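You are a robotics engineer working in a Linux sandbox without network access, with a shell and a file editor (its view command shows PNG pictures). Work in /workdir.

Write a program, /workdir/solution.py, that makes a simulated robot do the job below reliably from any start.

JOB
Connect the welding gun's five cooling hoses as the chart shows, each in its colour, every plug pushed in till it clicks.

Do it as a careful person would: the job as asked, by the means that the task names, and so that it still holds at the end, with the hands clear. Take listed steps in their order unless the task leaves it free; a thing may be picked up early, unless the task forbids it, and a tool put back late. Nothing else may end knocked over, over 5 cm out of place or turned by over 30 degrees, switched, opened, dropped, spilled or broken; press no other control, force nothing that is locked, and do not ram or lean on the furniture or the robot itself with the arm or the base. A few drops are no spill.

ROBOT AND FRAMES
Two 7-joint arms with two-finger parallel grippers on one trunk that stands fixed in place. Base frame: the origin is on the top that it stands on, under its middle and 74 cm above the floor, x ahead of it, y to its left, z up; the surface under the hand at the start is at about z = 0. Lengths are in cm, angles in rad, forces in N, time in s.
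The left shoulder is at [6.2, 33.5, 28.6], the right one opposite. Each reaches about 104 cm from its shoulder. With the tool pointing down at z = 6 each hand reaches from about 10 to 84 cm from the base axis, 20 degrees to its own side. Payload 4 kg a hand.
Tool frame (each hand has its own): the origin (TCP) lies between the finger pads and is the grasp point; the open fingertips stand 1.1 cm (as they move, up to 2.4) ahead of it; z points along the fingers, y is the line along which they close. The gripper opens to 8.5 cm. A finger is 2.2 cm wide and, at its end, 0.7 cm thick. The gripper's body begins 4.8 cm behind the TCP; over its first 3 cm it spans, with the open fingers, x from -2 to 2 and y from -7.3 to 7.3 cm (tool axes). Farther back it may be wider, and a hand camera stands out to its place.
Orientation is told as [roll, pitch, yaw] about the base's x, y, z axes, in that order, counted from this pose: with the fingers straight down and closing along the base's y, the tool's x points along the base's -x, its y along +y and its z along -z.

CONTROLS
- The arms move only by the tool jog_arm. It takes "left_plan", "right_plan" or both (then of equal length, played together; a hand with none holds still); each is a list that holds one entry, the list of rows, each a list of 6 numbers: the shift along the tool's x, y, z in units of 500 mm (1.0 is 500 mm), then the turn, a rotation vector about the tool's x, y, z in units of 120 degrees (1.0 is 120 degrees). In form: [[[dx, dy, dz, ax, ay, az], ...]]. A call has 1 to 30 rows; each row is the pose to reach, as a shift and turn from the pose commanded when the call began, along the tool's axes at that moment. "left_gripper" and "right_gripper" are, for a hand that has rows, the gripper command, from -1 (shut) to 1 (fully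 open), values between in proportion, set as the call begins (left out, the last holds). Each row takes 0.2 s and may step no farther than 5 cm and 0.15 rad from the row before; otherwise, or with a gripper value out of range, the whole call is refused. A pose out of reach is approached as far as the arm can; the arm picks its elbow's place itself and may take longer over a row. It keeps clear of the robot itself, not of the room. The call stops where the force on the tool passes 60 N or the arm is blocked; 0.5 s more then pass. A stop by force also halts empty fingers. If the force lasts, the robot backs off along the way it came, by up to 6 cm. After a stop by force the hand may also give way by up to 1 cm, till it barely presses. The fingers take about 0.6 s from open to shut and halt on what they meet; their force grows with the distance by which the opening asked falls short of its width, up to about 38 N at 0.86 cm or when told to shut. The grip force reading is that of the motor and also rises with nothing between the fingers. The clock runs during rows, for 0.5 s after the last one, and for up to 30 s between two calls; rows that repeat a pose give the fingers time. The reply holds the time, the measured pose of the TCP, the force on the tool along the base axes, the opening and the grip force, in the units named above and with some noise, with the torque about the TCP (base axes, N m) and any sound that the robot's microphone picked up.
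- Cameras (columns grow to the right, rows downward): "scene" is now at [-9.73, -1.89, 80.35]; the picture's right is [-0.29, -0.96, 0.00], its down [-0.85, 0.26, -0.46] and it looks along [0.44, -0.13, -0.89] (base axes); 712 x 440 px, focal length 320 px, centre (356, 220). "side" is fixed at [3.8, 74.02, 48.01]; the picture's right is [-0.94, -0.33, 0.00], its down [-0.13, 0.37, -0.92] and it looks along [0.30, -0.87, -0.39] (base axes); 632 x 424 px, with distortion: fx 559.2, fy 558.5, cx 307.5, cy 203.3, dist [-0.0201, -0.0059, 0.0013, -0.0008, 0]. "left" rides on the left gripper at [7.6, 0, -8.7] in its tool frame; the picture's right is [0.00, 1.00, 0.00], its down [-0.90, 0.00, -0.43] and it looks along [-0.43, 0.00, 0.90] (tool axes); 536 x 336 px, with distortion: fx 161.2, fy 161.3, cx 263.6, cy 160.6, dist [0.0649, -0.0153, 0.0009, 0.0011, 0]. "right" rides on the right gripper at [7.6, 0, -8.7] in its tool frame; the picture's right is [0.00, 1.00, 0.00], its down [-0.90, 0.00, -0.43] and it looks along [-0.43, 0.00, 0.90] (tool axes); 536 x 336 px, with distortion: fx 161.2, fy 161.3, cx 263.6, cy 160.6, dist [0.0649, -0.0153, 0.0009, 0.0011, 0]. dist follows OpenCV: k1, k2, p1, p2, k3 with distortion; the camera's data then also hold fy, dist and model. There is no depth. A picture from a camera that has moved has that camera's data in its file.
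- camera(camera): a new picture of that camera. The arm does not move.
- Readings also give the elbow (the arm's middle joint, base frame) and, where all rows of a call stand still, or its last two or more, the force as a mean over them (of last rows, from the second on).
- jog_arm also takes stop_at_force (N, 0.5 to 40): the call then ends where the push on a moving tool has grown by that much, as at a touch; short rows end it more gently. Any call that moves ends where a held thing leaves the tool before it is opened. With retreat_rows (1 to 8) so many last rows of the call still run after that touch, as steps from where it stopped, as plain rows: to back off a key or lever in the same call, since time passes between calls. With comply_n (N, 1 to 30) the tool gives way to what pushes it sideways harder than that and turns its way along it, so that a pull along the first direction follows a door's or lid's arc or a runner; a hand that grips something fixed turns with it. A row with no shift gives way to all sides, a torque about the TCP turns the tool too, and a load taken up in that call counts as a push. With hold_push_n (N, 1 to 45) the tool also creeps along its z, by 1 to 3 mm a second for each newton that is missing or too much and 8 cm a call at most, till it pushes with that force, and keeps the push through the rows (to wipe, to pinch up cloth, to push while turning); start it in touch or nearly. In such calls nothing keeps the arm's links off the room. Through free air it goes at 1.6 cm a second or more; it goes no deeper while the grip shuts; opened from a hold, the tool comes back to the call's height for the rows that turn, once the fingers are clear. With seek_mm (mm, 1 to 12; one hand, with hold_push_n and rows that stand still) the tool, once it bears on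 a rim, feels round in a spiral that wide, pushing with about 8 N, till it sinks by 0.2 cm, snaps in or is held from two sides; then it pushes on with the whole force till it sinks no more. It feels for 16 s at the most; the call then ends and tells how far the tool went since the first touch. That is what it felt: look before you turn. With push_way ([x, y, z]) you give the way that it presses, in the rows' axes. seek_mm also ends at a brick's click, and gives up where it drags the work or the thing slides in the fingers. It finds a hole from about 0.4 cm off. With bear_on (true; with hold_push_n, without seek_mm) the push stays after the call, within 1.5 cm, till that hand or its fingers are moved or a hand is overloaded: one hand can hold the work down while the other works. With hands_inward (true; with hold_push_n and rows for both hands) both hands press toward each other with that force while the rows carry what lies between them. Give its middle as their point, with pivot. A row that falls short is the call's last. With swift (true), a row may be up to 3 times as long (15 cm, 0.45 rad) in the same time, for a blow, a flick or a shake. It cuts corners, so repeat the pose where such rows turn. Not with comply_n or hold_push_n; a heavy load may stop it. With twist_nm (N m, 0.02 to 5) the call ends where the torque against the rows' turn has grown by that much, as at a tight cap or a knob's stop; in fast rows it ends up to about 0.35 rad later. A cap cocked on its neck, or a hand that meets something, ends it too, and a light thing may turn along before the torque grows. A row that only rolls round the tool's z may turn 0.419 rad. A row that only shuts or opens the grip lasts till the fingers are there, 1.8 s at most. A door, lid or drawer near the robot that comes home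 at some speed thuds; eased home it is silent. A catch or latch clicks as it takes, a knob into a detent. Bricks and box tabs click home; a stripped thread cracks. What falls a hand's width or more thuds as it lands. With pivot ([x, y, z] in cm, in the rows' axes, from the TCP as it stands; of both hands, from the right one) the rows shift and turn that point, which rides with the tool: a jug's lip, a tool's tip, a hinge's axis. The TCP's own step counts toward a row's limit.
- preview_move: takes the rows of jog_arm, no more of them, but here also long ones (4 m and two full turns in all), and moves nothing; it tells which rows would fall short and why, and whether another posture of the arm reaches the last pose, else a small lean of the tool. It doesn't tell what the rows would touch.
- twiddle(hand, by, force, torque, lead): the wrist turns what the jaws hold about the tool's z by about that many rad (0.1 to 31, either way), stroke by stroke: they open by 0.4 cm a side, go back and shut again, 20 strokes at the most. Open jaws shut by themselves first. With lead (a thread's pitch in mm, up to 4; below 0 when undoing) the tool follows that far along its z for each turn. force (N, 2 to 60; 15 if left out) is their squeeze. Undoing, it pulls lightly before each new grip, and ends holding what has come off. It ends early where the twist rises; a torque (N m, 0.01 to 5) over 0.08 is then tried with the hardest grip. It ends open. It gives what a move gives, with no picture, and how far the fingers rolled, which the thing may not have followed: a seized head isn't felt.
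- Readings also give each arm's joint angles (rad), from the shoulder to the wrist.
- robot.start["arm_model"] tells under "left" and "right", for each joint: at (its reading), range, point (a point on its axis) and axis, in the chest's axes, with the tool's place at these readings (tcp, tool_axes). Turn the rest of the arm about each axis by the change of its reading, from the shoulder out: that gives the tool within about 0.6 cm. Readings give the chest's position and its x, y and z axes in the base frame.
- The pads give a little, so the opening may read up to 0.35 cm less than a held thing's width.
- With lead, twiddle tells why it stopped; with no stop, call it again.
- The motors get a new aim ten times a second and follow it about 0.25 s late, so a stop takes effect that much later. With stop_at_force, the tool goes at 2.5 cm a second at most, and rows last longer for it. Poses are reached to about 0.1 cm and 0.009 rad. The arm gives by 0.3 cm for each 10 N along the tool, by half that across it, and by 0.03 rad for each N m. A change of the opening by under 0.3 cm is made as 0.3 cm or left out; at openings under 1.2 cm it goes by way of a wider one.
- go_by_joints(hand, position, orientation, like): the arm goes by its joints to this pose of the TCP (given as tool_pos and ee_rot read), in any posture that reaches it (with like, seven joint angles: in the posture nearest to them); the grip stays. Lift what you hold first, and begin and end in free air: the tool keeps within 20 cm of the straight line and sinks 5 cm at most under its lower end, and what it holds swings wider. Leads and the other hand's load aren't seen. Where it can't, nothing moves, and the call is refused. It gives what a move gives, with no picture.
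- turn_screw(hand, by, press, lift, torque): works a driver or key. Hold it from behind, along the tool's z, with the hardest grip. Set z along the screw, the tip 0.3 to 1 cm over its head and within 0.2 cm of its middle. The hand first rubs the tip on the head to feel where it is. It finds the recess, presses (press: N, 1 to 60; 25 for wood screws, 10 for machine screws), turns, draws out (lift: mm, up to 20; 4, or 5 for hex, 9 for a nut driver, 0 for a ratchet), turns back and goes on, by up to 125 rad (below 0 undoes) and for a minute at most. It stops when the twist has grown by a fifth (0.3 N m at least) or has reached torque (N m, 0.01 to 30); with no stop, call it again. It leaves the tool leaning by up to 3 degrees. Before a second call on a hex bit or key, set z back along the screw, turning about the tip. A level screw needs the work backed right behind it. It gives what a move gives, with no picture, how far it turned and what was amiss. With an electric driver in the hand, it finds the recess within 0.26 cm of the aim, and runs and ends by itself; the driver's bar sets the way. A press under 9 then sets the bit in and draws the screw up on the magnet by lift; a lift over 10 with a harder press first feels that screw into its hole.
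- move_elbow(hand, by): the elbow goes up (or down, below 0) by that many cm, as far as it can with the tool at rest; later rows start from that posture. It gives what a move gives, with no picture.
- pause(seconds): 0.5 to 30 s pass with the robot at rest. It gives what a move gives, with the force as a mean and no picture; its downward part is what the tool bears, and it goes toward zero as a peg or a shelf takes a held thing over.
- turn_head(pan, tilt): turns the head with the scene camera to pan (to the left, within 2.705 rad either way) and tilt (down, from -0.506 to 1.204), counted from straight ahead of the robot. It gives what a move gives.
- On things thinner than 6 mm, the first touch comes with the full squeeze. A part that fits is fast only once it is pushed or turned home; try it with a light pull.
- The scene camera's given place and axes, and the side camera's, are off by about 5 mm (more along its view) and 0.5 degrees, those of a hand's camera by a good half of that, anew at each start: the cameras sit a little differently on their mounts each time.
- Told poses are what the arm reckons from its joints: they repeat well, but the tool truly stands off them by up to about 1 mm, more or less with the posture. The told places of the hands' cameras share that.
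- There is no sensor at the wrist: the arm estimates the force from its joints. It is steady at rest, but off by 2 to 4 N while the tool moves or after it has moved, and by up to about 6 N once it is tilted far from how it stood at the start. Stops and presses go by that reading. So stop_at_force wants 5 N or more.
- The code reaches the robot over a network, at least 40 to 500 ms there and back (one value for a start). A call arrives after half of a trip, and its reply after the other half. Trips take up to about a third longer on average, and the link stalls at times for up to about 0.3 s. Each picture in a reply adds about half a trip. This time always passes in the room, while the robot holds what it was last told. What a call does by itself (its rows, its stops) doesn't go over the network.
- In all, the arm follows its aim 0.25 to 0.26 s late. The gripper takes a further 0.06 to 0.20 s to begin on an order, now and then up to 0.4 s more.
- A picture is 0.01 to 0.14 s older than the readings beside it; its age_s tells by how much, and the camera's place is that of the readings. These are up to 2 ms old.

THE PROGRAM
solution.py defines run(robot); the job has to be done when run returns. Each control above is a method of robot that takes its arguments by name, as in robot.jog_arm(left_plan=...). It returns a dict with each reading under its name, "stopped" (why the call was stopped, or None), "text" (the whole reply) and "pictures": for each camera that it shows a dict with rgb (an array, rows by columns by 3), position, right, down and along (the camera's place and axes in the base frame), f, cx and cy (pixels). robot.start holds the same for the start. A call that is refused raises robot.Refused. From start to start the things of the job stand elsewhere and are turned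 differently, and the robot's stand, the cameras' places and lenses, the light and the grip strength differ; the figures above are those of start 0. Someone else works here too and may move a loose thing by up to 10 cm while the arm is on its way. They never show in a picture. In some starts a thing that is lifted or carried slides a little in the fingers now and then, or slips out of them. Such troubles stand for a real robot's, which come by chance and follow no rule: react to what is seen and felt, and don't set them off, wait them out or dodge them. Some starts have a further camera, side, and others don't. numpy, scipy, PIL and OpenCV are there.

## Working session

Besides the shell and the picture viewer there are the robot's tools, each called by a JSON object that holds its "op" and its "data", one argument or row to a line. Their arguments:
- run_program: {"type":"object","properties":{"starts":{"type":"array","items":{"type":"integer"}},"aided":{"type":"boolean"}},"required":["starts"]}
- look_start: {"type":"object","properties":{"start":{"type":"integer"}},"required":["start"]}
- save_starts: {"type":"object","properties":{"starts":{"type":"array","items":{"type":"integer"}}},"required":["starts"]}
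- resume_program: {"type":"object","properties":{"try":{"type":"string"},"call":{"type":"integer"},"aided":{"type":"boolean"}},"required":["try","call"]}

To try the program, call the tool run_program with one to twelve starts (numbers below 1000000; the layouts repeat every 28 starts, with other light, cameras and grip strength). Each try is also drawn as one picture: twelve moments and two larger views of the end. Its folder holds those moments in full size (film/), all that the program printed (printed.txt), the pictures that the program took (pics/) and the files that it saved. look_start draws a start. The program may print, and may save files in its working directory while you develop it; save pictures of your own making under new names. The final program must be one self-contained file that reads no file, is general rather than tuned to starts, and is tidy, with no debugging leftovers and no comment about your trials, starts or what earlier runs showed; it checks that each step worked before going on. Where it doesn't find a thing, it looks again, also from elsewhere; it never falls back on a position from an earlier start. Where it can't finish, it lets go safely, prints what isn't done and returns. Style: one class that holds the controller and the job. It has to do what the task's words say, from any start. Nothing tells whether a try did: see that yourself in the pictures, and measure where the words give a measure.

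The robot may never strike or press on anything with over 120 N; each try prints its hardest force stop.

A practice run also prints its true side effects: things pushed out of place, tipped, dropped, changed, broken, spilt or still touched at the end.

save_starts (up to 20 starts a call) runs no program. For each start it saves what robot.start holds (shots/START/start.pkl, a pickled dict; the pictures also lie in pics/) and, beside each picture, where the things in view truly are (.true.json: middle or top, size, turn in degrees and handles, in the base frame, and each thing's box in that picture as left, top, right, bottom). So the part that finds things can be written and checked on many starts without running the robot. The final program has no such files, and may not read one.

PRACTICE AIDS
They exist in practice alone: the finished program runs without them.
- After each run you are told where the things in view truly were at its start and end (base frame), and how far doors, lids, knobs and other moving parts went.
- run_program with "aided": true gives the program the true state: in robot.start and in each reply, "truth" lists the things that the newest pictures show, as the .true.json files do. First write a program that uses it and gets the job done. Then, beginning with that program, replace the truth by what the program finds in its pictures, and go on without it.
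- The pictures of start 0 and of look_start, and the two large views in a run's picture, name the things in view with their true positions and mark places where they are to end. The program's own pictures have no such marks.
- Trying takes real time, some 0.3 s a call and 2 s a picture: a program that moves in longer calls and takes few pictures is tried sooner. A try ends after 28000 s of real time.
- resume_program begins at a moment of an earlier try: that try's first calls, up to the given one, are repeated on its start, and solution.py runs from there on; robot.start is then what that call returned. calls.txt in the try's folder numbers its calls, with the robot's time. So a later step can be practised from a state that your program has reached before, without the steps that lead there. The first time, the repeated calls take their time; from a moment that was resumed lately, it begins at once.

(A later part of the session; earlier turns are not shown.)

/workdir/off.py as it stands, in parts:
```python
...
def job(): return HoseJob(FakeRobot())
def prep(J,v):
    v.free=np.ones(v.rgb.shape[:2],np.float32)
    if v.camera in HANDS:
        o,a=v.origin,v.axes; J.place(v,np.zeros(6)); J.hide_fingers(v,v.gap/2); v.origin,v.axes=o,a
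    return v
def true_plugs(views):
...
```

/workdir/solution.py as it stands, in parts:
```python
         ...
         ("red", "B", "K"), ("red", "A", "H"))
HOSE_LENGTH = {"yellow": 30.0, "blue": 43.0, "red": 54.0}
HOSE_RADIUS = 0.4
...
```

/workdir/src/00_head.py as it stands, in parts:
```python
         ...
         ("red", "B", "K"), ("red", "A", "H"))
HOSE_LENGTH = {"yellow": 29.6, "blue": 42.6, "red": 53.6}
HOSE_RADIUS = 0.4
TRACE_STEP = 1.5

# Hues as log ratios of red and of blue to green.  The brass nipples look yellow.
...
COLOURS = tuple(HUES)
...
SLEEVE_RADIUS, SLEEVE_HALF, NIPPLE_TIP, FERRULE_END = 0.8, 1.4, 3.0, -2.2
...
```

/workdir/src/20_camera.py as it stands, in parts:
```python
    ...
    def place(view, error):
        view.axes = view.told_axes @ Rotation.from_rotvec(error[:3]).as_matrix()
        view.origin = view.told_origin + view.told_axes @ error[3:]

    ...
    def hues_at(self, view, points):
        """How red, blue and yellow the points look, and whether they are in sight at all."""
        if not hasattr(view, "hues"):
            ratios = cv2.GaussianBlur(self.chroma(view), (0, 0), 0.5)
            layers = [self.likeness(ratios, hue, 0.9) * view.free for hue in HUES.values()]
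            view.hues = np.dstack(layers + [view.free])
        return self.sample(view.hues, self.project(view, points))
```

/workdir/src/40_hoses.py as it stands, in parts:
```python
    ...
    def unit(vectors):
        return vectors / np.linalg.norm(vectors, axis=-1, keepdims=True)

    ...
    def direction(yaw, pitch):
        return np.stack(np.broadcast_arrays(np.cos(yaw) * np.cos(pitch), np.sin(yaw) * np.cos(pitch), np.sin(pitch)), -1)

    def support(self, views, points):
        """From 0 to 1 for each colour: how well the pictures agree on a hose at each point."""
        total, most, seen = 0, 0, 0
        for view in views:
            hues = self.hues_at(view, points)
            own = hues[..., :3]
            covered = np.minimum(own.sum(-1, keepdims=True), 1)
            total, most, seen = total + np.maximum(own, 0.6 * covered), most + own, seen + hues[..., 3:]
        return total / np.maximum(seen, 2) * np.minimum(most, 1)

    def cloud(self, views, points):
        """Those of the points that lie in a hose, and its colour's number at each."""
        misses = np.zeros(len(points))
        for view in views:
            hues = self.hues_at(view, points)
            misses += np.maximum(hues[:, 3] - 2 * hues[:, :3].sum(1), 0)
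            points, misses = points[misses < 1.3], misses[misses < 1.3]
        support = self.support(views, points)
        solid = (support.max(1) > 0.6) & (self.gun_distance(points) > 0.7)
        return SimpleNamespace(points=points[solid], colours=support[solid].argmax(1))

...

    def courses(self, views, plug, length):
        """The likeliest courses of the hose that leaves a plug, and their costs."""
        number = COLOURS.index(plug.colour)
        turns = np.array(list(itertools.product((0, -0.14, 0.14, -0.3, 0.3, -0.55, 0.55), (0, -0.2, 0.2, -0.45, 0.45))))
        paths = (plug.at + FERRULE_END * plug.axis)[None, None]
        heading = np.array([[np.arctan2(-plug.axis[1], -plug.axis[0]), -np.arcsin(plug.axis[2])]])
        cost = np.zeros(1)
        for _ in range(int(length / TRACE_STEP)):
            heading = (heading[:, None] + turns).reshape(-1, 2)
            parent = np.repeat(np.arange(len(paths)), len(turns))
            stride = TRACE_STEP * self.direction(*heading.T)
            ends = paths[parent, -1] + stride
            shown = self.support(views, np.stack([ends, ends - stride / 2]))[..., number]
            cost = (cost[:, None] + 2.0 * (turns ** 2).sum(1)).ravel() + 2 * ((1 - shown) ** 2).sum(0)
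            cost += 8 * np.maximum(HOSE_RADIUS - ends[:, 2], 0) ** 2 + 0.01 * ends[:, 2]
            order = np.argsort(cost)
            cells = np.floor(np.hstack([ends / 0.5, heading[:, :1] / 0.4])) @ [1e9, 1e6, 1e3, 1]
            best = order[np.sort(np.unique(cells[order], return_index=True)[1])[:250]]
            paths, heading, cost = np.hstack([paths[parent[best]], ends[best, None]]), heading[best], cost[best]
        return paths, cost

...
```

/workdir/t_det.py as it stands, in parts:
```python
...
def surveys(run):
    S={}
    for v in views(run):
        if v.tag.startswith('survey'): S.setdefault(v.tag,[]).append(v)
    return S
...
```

View /workdir/v/a.png

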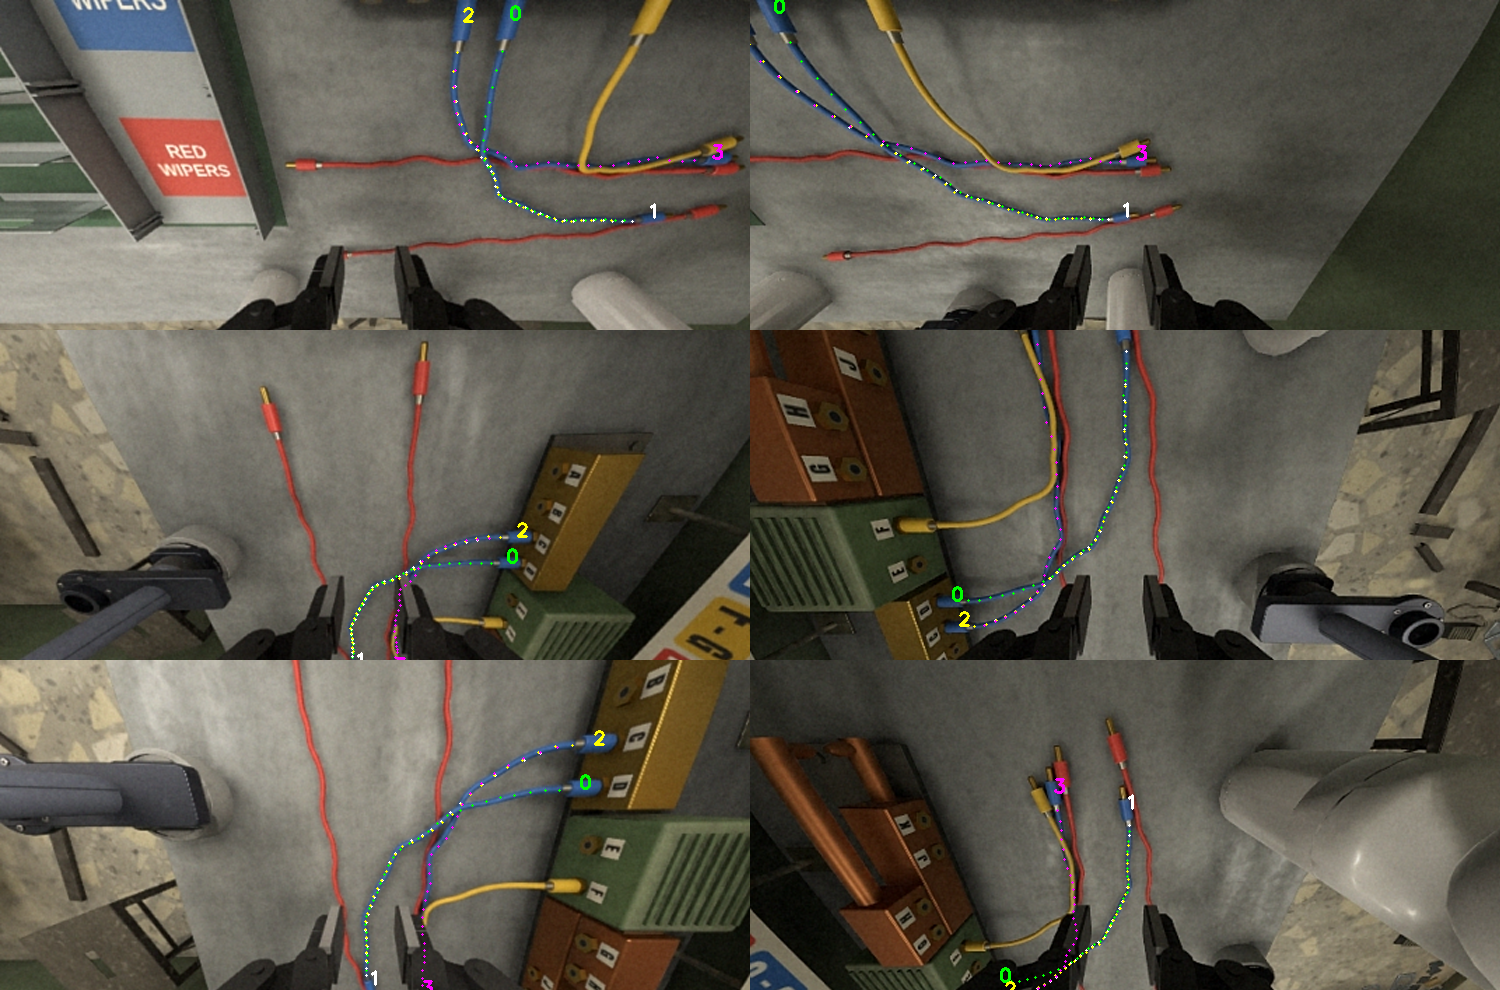

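```bash
cd /workdir && python3 - <<'E'
s=open('src/40_hoses.py').read()
i=s.index("    def courses(self")
s=s[:i]+'''    def courses(self, views, plug):
        """The likeliest courses of the hose from a plug to just short of its middle, and their costs."""
        number = COLOURS.index(plug.colour)
        count = int(HOSE_LENGTH[plug.colour] / 3)
        step = HOSE_LENGTH[plug.colour] / (2 * count + 1)
        turns = np.array(list(itertools.product((0, -0.14, 0.14, -0.3, 0.3, -0.55, 0.55), (0, -0.2, 0.2, -0.45, 0.45))))
        paths = (plug.at + FERRULE_END * plug.axis)[None, None]
        heading = np.array([[np.arctan2(-plug.axis[1], -plug.axis[0]), -np.arcsin(plug.axis[2])]])
        cost = np.zeros(1)
        for _ in range(count):
            heading = (heading[:, None] + turns).reshape(-1, 2)
            parent = np.repeat(np.arange(len(paths)), len(turns))
            stride = step * self.direction(*heading.T)
            ends = paths[parent, -1] + stride
            shown = self.support(views, np.stack([ends, ends - stride / 2]), unseen=0.5)[..., number]
            cost = (cost[:, None] + BEND_COST * (turns ** 2).sum(1)).ravel() + 2 * ((1 - shown) ** 2).sum(0)
            cost += 8 * np.maximum(HOSE_RADIUS - ends[:, 2], 0) ** 2 + 0.01 * ends[:, 2]
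            best = self.varied(cost, ends, heading[:, 0])
            paths, heading, cost = np.hstack([paths[parent[best]], ends[best, None]]), heading[best], cost[best]
        return SimpleNamespace(paths=paths, cost=cost, step=step)

    @staticmethod
    def varied(cost, ends, yaw):
        """The cheap courses to go on with, without too many that end at the same place."""
        order = np.argsort(cost)
        fine = np.floor(np.column_stack([ends / 0.45, yaw / 0.35])) @ [1e9, 1e6, 1e3, 1]
        order = order[np.sort(np.unique(fine[order], return_index=True)[1])]
        coarse = np.floor(ends[order, :2] / 2.0) @ [1e3, 1]
        grouped = np.argsort(coarse, kind="stable")
        rank = np.arange(len(order)) - np.searchsorted(coarse[grouped], coarse[grouped])
        return order[grouped][np.argsort(cost[order[grouped]] + 1.2 * rank)[:300]]

    def join(self, one, other):
        """The cost and the course of the best hose made of the half courses from two plugs."""
        gap = other.paths[None, :, -1] - one.paths[:, None, -1]
        span = np.linalg.norm(gap, axis=-1) + 1e-6
        out, back = (self.unit(half.paths[:, -1] - half.paths[:, -2]) for half in (one, other))
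        bends = 2 * (2 - (gap * (out[:, None] - back)).sum(-1) / span)
        cost = one.cost[:, None] + other.cost + BEND_COST * bends + ((span - one.step) / 0.5) ** 2
        first, second = np.unravel_index(cost.argmin(), cost.shape)
        return cost.min(), np.vstack([one.paths[first], other.paths[second, ::-1]])

'''
a=s.index("    def support(self"); b=s.index("    def cloud(self")
s=s[:a]+'''    def support(self, views, points, unseen=0.0):
        """From 0 to 1 for each colour: how well the pictures agree on a hose at each point."""
        total, seen = 0, 0
        for view in views:
            hues = self.hues_at(view, points)
            covered = np.minimum(hues[..., :3].sum(-1, keepdims=True), 1)
            total, seen = total + 0.45 * hues[..., :3] + 0.55 * covered, seen + hues[..., 3:]
        return (total + unseen * np.maximum(2 - seen, 0)) / np.maximum(seen, 2)

'''+s[b:]
open('src/40_hoses.py','w').write(s)
s=open('src/00_head.py').read()
s=s.replace("TRACE_STEP = 1.5\n","BEND_COST = 2.0\n").replace('{"yellow": 29.6, "blue": 42.6, "red": 53.6}','{"yellow": 30.0, "blue": 43.0, "red": 54.0}')
open('src/00_head.py','w').write(s)
E
cat > t_tr.py <<'E'
from t_det import *
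for run in sys.argv[1:]:
    J=job(); only=None
    if ':' in run: run,only=run.split(':')
    for tag,V in surveys(run).items():
        if only and tag!='survey'+only: continue
        J.gun=V[0].gun+[0.05,0,0]; [prep(J,v) for v in V]; T=true_plugs(V); t0=time.time(); out=[]
        for col in ('red','blue'):
            P=[t for t in T if t.colour==col]
            if len(P)!=4: continue
            H=[J.courses(V,p) for p in P]; R=[]
            for a,b,c,d in ((0,1,2,3),(0,2,1,3),(0,3,1,2)):
                R.append((P[a].hose!=P[b].hose,J.join(H[a],H[b])[0],J.join(H[c],H[d])[0]))
            R.sort(key=lambda r:(r[0],r[1]+r[2])); m=R[1][1]+R[1][2]-R[0][1]-R[0][2]
            out.append('%s %.1f+%.1f / %.0f+%.0f %s'%(col[0],*R[0][1:],*R[1][1:],'WRONG' if m<0 else 'weak' if m<8 else ''))
        print(run,tag,'%.1f'%(time.time()-t0),*out)
E
python3 t_tr.py 009_start6 009_start0 009_start2 009_start3
```

```text
009_start6 survey0 1.5 r 8.4+3.3 / 31+33  b 21.9+3.5 / 35+42 
009_start6 survey1 1.5 r 8.4+3.6 / 33+38  b 22.6+4.4 / 37+53 
009_start6 survey2 1.4 r 8.1+3.0 / 31+33  b 22.2+3.7 / 39+41 
009_start6 survey3 1.4 r 7.8+15.1 / 33+33  b 22.7+6.0 / 27+33 
009_start6 survey4 1.3 r 9.7+7.3 / 27+24  b 21.8+7.5 / 24+32 
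009_start6 survey5 1.4 r 12.0+8.4 / 28+26  b 13.6+11.1 / 14+33 
009_start6 survey6 1.5 r 14.7+13.1 / 22+27  b 14.8+10.2 / 16+34 
009_start6 survey7 1.8 r 12.9+14.7 / 33+26  b 17.3+11.1 / 15+32 
009_start6 survey8 1.7 r 9.3+14.0 / 18+22  b 20.0+10.3 / 15+34 
009_start6 survey9 1.8 r 11.4+13.8 / 21+21  b 20.4+12.1 / 16+25 
009_start6 survey10 1.8 r 13.3+21.8 / 22+29  b 23.4+12.7 / 13+29 weak
009_start0 survey0 1.8 r 3.3+2.1 / 44+36  b 3.0+4.2 / 37+39 
009_start0 survey1 1.7 r 3.4+3.1 / 36+39  b 3.1+3.6 / 34+40 
009_start0 survey2 1.7 r 3.4+3.7 / 39+37  b 3.4+4.4 / 33+42 
009_start0 survey3 1.5 r 2.9+9.4 / 40+34  b 2.7+13.8 / 27+34 
009_start0 survey4 1.5 r 3.3+9.7 / 39+42  b 3.1+12.2 / 26+34 
009_start0 survey5 1.6 r 5.4+12.7 / 46+41  b 2.6+12.1 / 20+16 
009_start0 survey6 1.6 r 2.8+13.4 / 50+42  b 4.1+11.9 / 20+20 
009_start0 survey7 1.6 r 2.8+2.7 / 33+24  b 3.3+10.3 / 16+20 
009_start0 survey8 1.6 r 2.8+3.4 / 35+25  b 3.7+10.8 / 16+22 
009_start0 survey9 1.6 r 3.0+3.0 / 18+22  b 3.3+11.8 / 16+22 
009_start0 survey10 1.7 r 4.8+3.3 / 23+10  b 8.2+12.5 / 17+27 
009_start2 survey0 1.7 r 7.7+9.3 / 30+20  b 4.0+14.9 / 41+41 
009_start2 survey1 1.6 r 7.5+10.8 / 28+20  b 3.4+2.5 / 28+33 
009_start3 survey0 1.8 r 3.4+2.3 / 34+30  b 3.6+2.7 / 36+31 
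009_start3 survey1 1.7 r 3.8+3.8 / 29+28  b 2.9+3.7 / 44+31 
009_start3 survey2 1.7 r 3.3+3.9 / 34+29  b 4.0+4.8 / 36+30 
009_start3 survey3 1.7 r 3.4+11.7 / 26+27  b 3.9+4.7 / 40+22 
009_start3 survey4 1.7 r 3.3+6.2 / 31+30  b 3.6+4.8 / 39+265 
```

```bash
cd /workdir; ls; wc -l src/*.py *.py; ls runs
```

```text
ba0.py
base.py
coarse.py
dev1.py
dev2.py
geo.py
gv.py
inhand.py
lv.py
mont.py
off.py
pics
pm.py
runs
shots
show.py
solution.py
src
start0
t_col.py
t_det.py
t_draw.py
t_prof.py
t_tr.py
t_wb.py
top.py
tri.py
v
    72 src/00_head.py
   110 src/10_motion.py
    84 src/20_camera.py
   120 src/30_gun.py
   168 src/40_hoses.py
    97 src/50_plan.py
    76 src/60_act.py
    54 ba0.py
    34 base.py
    37 coarse.py
    76 dev1.py
    51 dev2.py
     9 geo.py
    17 gv.py
    11 inhand.py
    11 lv.py
    14 mont.py
    27 off.py
    17 pm.py
    13 show.py
   662 solution.py
    22 t_col.py
    25 t_det.py
    12 t_draw.py
    13 t_prof.py
    16 t_tr.py
     9 t_wb.py
    15 top.py
    13 tri.py
  1885 total
002_start1
003_start0
004_start0
005_start0
006_start0
007_start0
008_start6
009_start0
009_start2
009_start3
009_start6
010_start3
010_start6
```

```bash
cd /workdir; cat src/00_head.py src/10_motion.py src/20_camera.py
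```

```text
"""Connects the five cooling hoses of the welding gun as its chart shows.

Lengths are in cm, angles in rad and forces in N.  A "stance" of a hand is
[x, y, z, yaw, lean, roll]: the place of the fingertips, the heading of what
they hold, how far they point forward along it and how far they roll round it.
"""
import itertools
from types import SimpleNamespace

import cv2
import numpy as np
from scipy.optimize import least_squares
from scipy.spatial import cKDTree
from scipy.spatial.transform import Rotation
from scipy.special import expit

# The chart: colour, left port, right port.  Short loops come before the ones round them.
CHART = (("yellow", "F", "G"), ("blue", "C", "E"), ("blue", "D", "J"),
         ("red", "B", "K"), ("red", "A", "H"))
HOSE_LENGTH = {"yellow": 30.0, "blue": 43.0, "red": 54.0}
HOSE_RADIUS = 0.4
BEND_COST = 2.0

# Hues as log ratios of red and of blue to green.  The brass nipples look yellow.
HUES = {"red": (0.8, -0.08), "blue": (-0.38, 0.43), "yellow": (0.19, -0.68)}
COLOURS = tuple(HUES)

# The gun in its own frame: x into it, y to the left, from the table under the mouth of port A.
PORTS = {"A": (0.0, 4.5), "B": (-4.3, 4.5), "C": (-8.6, 4.5), "D": (-12.9, 4.5),
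         "E": (-19.0, 6.0), "F": (-24.0, 6.0), "G": (-30.0, 9.2), "H": (-34.3, 9.2),
         "J": (-39.3, 3.6), "K": (-43.6, 3.6)}
LABEL_FROM_PORT = (0.55, 0.0, 2.18)
BRASS, GREEN, COPPER = (0.22, -0.65), (-0.07, -0.22), (0.5, -0.5)
GUN_BLOCKS = (((0.6, -15.3, 1.0), (5.0, 2.1, 8.2), BRASS),
              ((0.6, -27.0, 1.0), (11.6, -15.9, 11.9), GREEN),
              ((0.6, -36.5, 7.7), (5.3, -27.4, 12.7), COPPER),
              ((0.6, -45.9, 1.0), (5.3, -27.4, 7.1), COPPER))
GUN_FITTINGS = (((0.2, -50.5, 0.0), (13.0, 4.0, 1.0)), ((1.8, -52.0, 2.5), (4.2, -36.0, 12.6)),
                ((12.0, -44.0, 0.0), (30.0, 0.0, 45.0)))

# A plug's parts along its axis, from the middle of its sleeve: from, to, radius.
SLEEVE_RADIUS, SLEEVE_HALF, NIPPLE_TIP, FERRULE_END = 0.8, 1.4, 3.0, -2.2
PLUG_PARTS = {"nipple": (SLEEVE_HALF, NIPPLE_TIP, 0.39), "sleeve": (-SLEEVE_HALF, SLEEVE_HALF, SLEEVE_RADIUS),
              "ferrule": (FERRULE_END, -SLEEVE_HALF, 0.48), "hose": (-9.0, FERRULE_END, 0.35)}

HANDS = ("left", "right")
FINGERTIP = 2.4
WRIST = 31.0
CAMERA = np.array([7.6, 0.0, -8.7])
FINGERS_DOWN = np.diag([-1.0, 1.0, -1.0])
CAMERA_AHEAD = np.diag([1.0, -1.0, -1.0])
READY_GAP = 3.0


class Trouble(Exception):
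    """A step did not work out."""


class HoseJob:
    """The controller and the job."""

    def __init__(self, robot):
        self.robot = robot
        self.now = dict(robot.start)
        chest = np.array(robot.start["chest position"])
        self.shoulder = {hand: chest + robot.start["arm_model"][hand]["point"][1] for hand in HANDS}
        self.mount = {hand: np.zeros(6) for hand in HANDS}
        self.grey = {}
        self.gun = None
        self.plugged = {}
        self.held = None

    # ------------------------------------------------------------------ motion

    @staticmethod
    def wrap(angle):
        return (angle + np.pi) % (2 * np.pi) - np.pi

    @staticmethod
    def pose_of(stance):
        """The TCP and the tool axes of a stance, or of an array of stances."""
        stance = np.asarray(stance, float)
        turns = stance[..., [3, 5, 4]] * [1, 1, -1]
        axes = Rotation.from_euler("ZXY", turns).as_matrix() @ CAMERA_AHEAD
        return stance[..., :3] - FINGERTIP * axes[..., 2], axes

    def pose(self, hand):
        axes = Rotation.from_euler("xyz", self.now[hand + "_ee_rot"]).as_matrix() @ FINGERS_DOWN
        return np.array(self.now[hand + "_tool_pos"]), axes

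    def stance(self, hand):
        """The present stance, its yaw counted the way in which the wrist is wound."""
        tcp, axes = self.pose(hand)
        yaw, roll, lean = Rotation.from_matrix(axes @ CAMERA_AHEAD).as_euler("ZXY") * [1, 1, -1]
        joints = self.now[hand + "_joint angles"]
        forearm = tcp - WRIST * axes[:, 2] - self.now[hand + "_elbow"]
        wound = joints[6] + joints[4] * np.cos(joints[5])
        guess = np.arctan2(forearm[1], forearm[0]) + (-wound if hand == "left" else wound)
        return np.r_[tcp + FINGERTIP * axes[:, 2], guess + self.wrap(yaw - guess), lean, roll]

    def gap(self, hand):
        return self.now[hand + "_finger_gap"]

    def force(self, hand):
        return np.array(self.now[hand + "_wrist_force"])

    def jog(self, rows, gaps=None, **options):
        """One call of jog_arm; rows holds each hand's shifts (cm) and turns (rad) in tool axes."""
        unit = [50.0] * 3 + [np.radians(120)] * 3
        for hand, plan in rows.items():
            options[hand + "_plan"] = [(np.asarray(plan) / unit).tolist()]
        for hand, gap in (gaps or {}).items():
            options[hand + "_gripper"] = float(np.clip(gap / 4.25 - 1, -1, 1))
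        reply = self.robot.jog_arm(**options)
        self.now = reply
        return reply

    def rows_to(self, hand, stances):
        tcp, axes = self.pose(hand)
        places, turned = self.pose_of(stances)
        return np.hstack([(places - tcp) @ axes, Rotation.from_matrix(axes.T @ turned).as_rotvec()])

    def spread(self, way, step, turn=0.13):
        """Stances along a way, close enough together for one row each."""
        stances = []
        for start, end in zip(way, way[1:]):
            change = np.asarray(end) - start
            angle = np.linalg.norm(change[3:]) + 0.3 * np.abs(change[4:]).sum()
            shift = np.linalg.norm(change[:3]) + FINGERTIP * np.abs(change[4:]).sum()
            count = int(np.ceil(max(shift / step, angle / turn, 1)))
            stances.extend(start + change * k / count for k in range(1, count + 1))
        return np.array(stances)

    def glide(self, ways, step=4.0, gap=None, **options):
        """Takes each hand through its stances.  Tells whether all arrived without a stop."""
        paths = {hand: self.spread([self.stance(hand), *way], step) for hand, way in ways.items()}
        count = max(len(path) for path in paths.values())
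        gaps = None if gap is None else dict.fromkeys(ways, gap)
        for part in np.array_split(np.arange(count), -(-count // 20)):
            rows = {hand: self.rows_to(hand, path[np.minimum(part, len(path) - 1)])
                    for hand, path in paths.items()}
            if self.jog(rows, gaps, **options)["stopped"]:
                return False
            for hand, path in paths.items():
                tcp, axes = self.pose(hand)
                place, turned = self.pose_of(path[min(part[-1], len(path) - 1)])
                if np.linalg.norm(place - tcp) > 1.5 or np.abs(turned - axes).max() > 0.08:
                    return False
        return True

    def set_gap(self, hand, gap):
        self.jog({hand: np.zeros((2, 6))}, {hand: gap})

    def reach_margin(self, hand, stances):
        """How far (cm) the wrist stays inside the shell that it can reach round the shoulder."""
        tcp, axes = self.pose_of(stances)
        arm = tcp - WRIST * axes[..., 2] - self.shoulder[hand]
        distance = np.linalg.norm(arm, axis=-1)
        wound = np.abs(np.asarray(stances)[..., 3] - np.arctan2(arm[..., 1], arm[..., 0]))
        return np.minimum(np.minimum(distance - 25.5, 72.0 - distance), 15 * (2.7 - wound))

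    def eased(self, hand, way, start=None):
        """A way in short steps, the hand tilted about its fingertips where it would not reach."""
        stances = self.spread([self.stance(hand) if start is None else start, *way], 3.9, 0.128)
        for _ in range(4):
            tcp, axes = self.pose_of(stances)
            arm = tcp - WRIST * axes[..., 2] - self.shoulder[hand]
            flat = np.linalg.norm(arm[:, :2], axis=1)
            near, far = (np.sqrt(np.maximum(limit ** 2 - arm[:, 2] ** 2, 0)) for limit in (27.5, 70.0))
            tilt = np.clip((np.clip(flat, near, far) - flat) / (WRIST + FINGERTIP), -0.15, 0.15)
            bearing = np.arctan2(arm[:, 1], arm[:, 0]) - stances[:, 3]
            stances[:, 4] -= tilt * np.cos(bearing)
            stances[:, 5] -= tilt * np.sin(bearing)
        return list(stances)

    def looking_from(self, camera, yaw, lean, roll=0.0):
        """The stance that brings the hand's camera to a place."""
        stance = np.array([0.0, 0.0, 0.0, yaw, lean, roll])
        tcp, axes = self.pose_of(stance)
        stance[:3] = camera - tcp - axes @ CAMERA
        return stance

    # ----------------------------------------------------------------- cameras

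    def look(self, camera):
        """A new picture, with its camera's place corrected as far as that is known."""
        picture = self.robot.camera(camera=camera)["pictures"][camera]
        view = SimpleNamespace(
            camera=camera, rgb=np.asarray(picture["rgb"], np.float32),
            told_origin=np.array(picture["position"], float),
            told_axes=np.array([picture[key] for key in ("right", "down", "along")], float).T,
            focal=np.array([picture["f"], picture.get("fy", picture["f"])]),
            centre=np.array([picture["cx"], picture["cy"]]),
            dist=np.array(picture.get("dist", np.zeros(5)), float))
        view.free = np.ones(view.rgb.shape[:2], np.float32)
        self.place(view, np.zeros(6))
        if camera in HANDS:
            view.tcp, view.tool = self.pose(camera)
            self.hide_fingers(view, self.gap(camera) / 2)
            self.place(view, self.mount[camera])
        return view

    @staticmethod
    def place(view, error):
        view.axes = view.told_axes @ Rotation.from_rotvec(error[:3]).as_matrix()
        view.origin = view.told_origin + view.told_axes @ error[3:]

    def hide_fingers(self, view, half_gap):
        side = np.array([(1.2, half_gap + 1.3, 3.1), (1.7, half_gap + 1.7, -0.2),
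                         (1.7, half_gap + 3.6, -1.3), (1.9, 7.6, -5.8)])
        outline = np.vstack([side[::-1] * [1, -1, 1], side])
        corners = self.project(view, view.tcp + outline @ view.tool.T, anywhere=True)
        cv2.fillPoly(view.free, [np.vstack([corners, [[9000, 9000], [-9000, 9000]]]).astype(np.int32)], 0)

    @staticmethod
    def project(view, points, anywhere=False):
        """Pixels of points; what the lens cannot see falls far outside the picture."""
        local = (points - view.origin) @ view.axes
        depth = np.maximum(local[..., 2], 1e-3)
        x, y = local[..., 0] / depth, local[..., 1] / depth
        k1, k2, p1, p2, k3 = view.dist
        square = np.minimum(x * x + y * y, 4.5)
        scale = 1 + square * (k1 + square * (k2 + square * k3))
        if not anywhere:
            x, y = np.clip(x, -50, 50), np.clip(y, -50, 50)
        bent = np.stack([x * scale + 2 * p1 * x * y + p2 * (square + 2 * x * x),
                         y * scale + 2 * p2 * x * y + p1 * (square + 2 * y * y)], -1)
        return bent * view.focal + view.centre

    @staticmethod
    def sample(image, pixels):
        """The values of an image at any array of pixels, zero outside it."""
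        flat = pixels.reshape(-1, 2).astype(np.float32)
        count = len(flat)
        padded = np.zeros((count // 1024 + 1, 1024, 2), np.float32)
        padded.reshape(-1, 2)[:count] = flat
        values = cv2.remap(image, padded, None, cv2.INTER_LINEAR)
        return values.reshape(-1, *image.shape[2:])[:count].reshape(pixels.shape[:-1] + image.shape[2:])

    def chroma(self, view):
        """Log ratios of red and of blue to green, with the grey table as zero."""
        light = np.log(view.rgb + 6)
        ratios = light[..., [0, 2]] - light[..., [1]]
        if view.camera not in self.grey:
            table = np.stack(np.meshgrid(np.arange(8.0, 40), np.arange(-55.0, 15), 0.0), -1).reshape(-1, 3)
            pixels = self.project(view, table)
            seen = self.sample(view.free, pixels) > 0.99
            if seen.sum() < 300:
                return ratios
            self.grey[view.camera] = np.median(self.sample(ratios, pixels[seen]), axis=0)
        return ratios - self.grey[view.camera]

    @staticmethod
    def likeness(ratios, hue, full):
        """From 0 to 1: how much each pixel has this hue; that share of its strength counts in full."""
        along, across = ratios @ np.float32(hue), ratios @ np.float32([-hue[1], hue[0]])
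        strength = np.clip(along / np.float32(full * np.dot(hue, hue)), 0, 1)
        return strength * np.exp(-(np.arctan2(across, along) / 0.4) ** 4)

    def hues_at(self, view, points):
        """How red, blue and yellow the points look, and whether they are in sight at all."""
        if not hasattr(view, "hues"):
            ratios = cv2.GaussianBlur(self.chroma(view), (0, 0), 0.5)
            layers = [self.likeness(ratios, hue, 0.9) * view.free for hue in HUES.values()]
            view.hues = np.dstack(layers + [view.free])
        return self.sample(view.hues, self.project(view, points))
```

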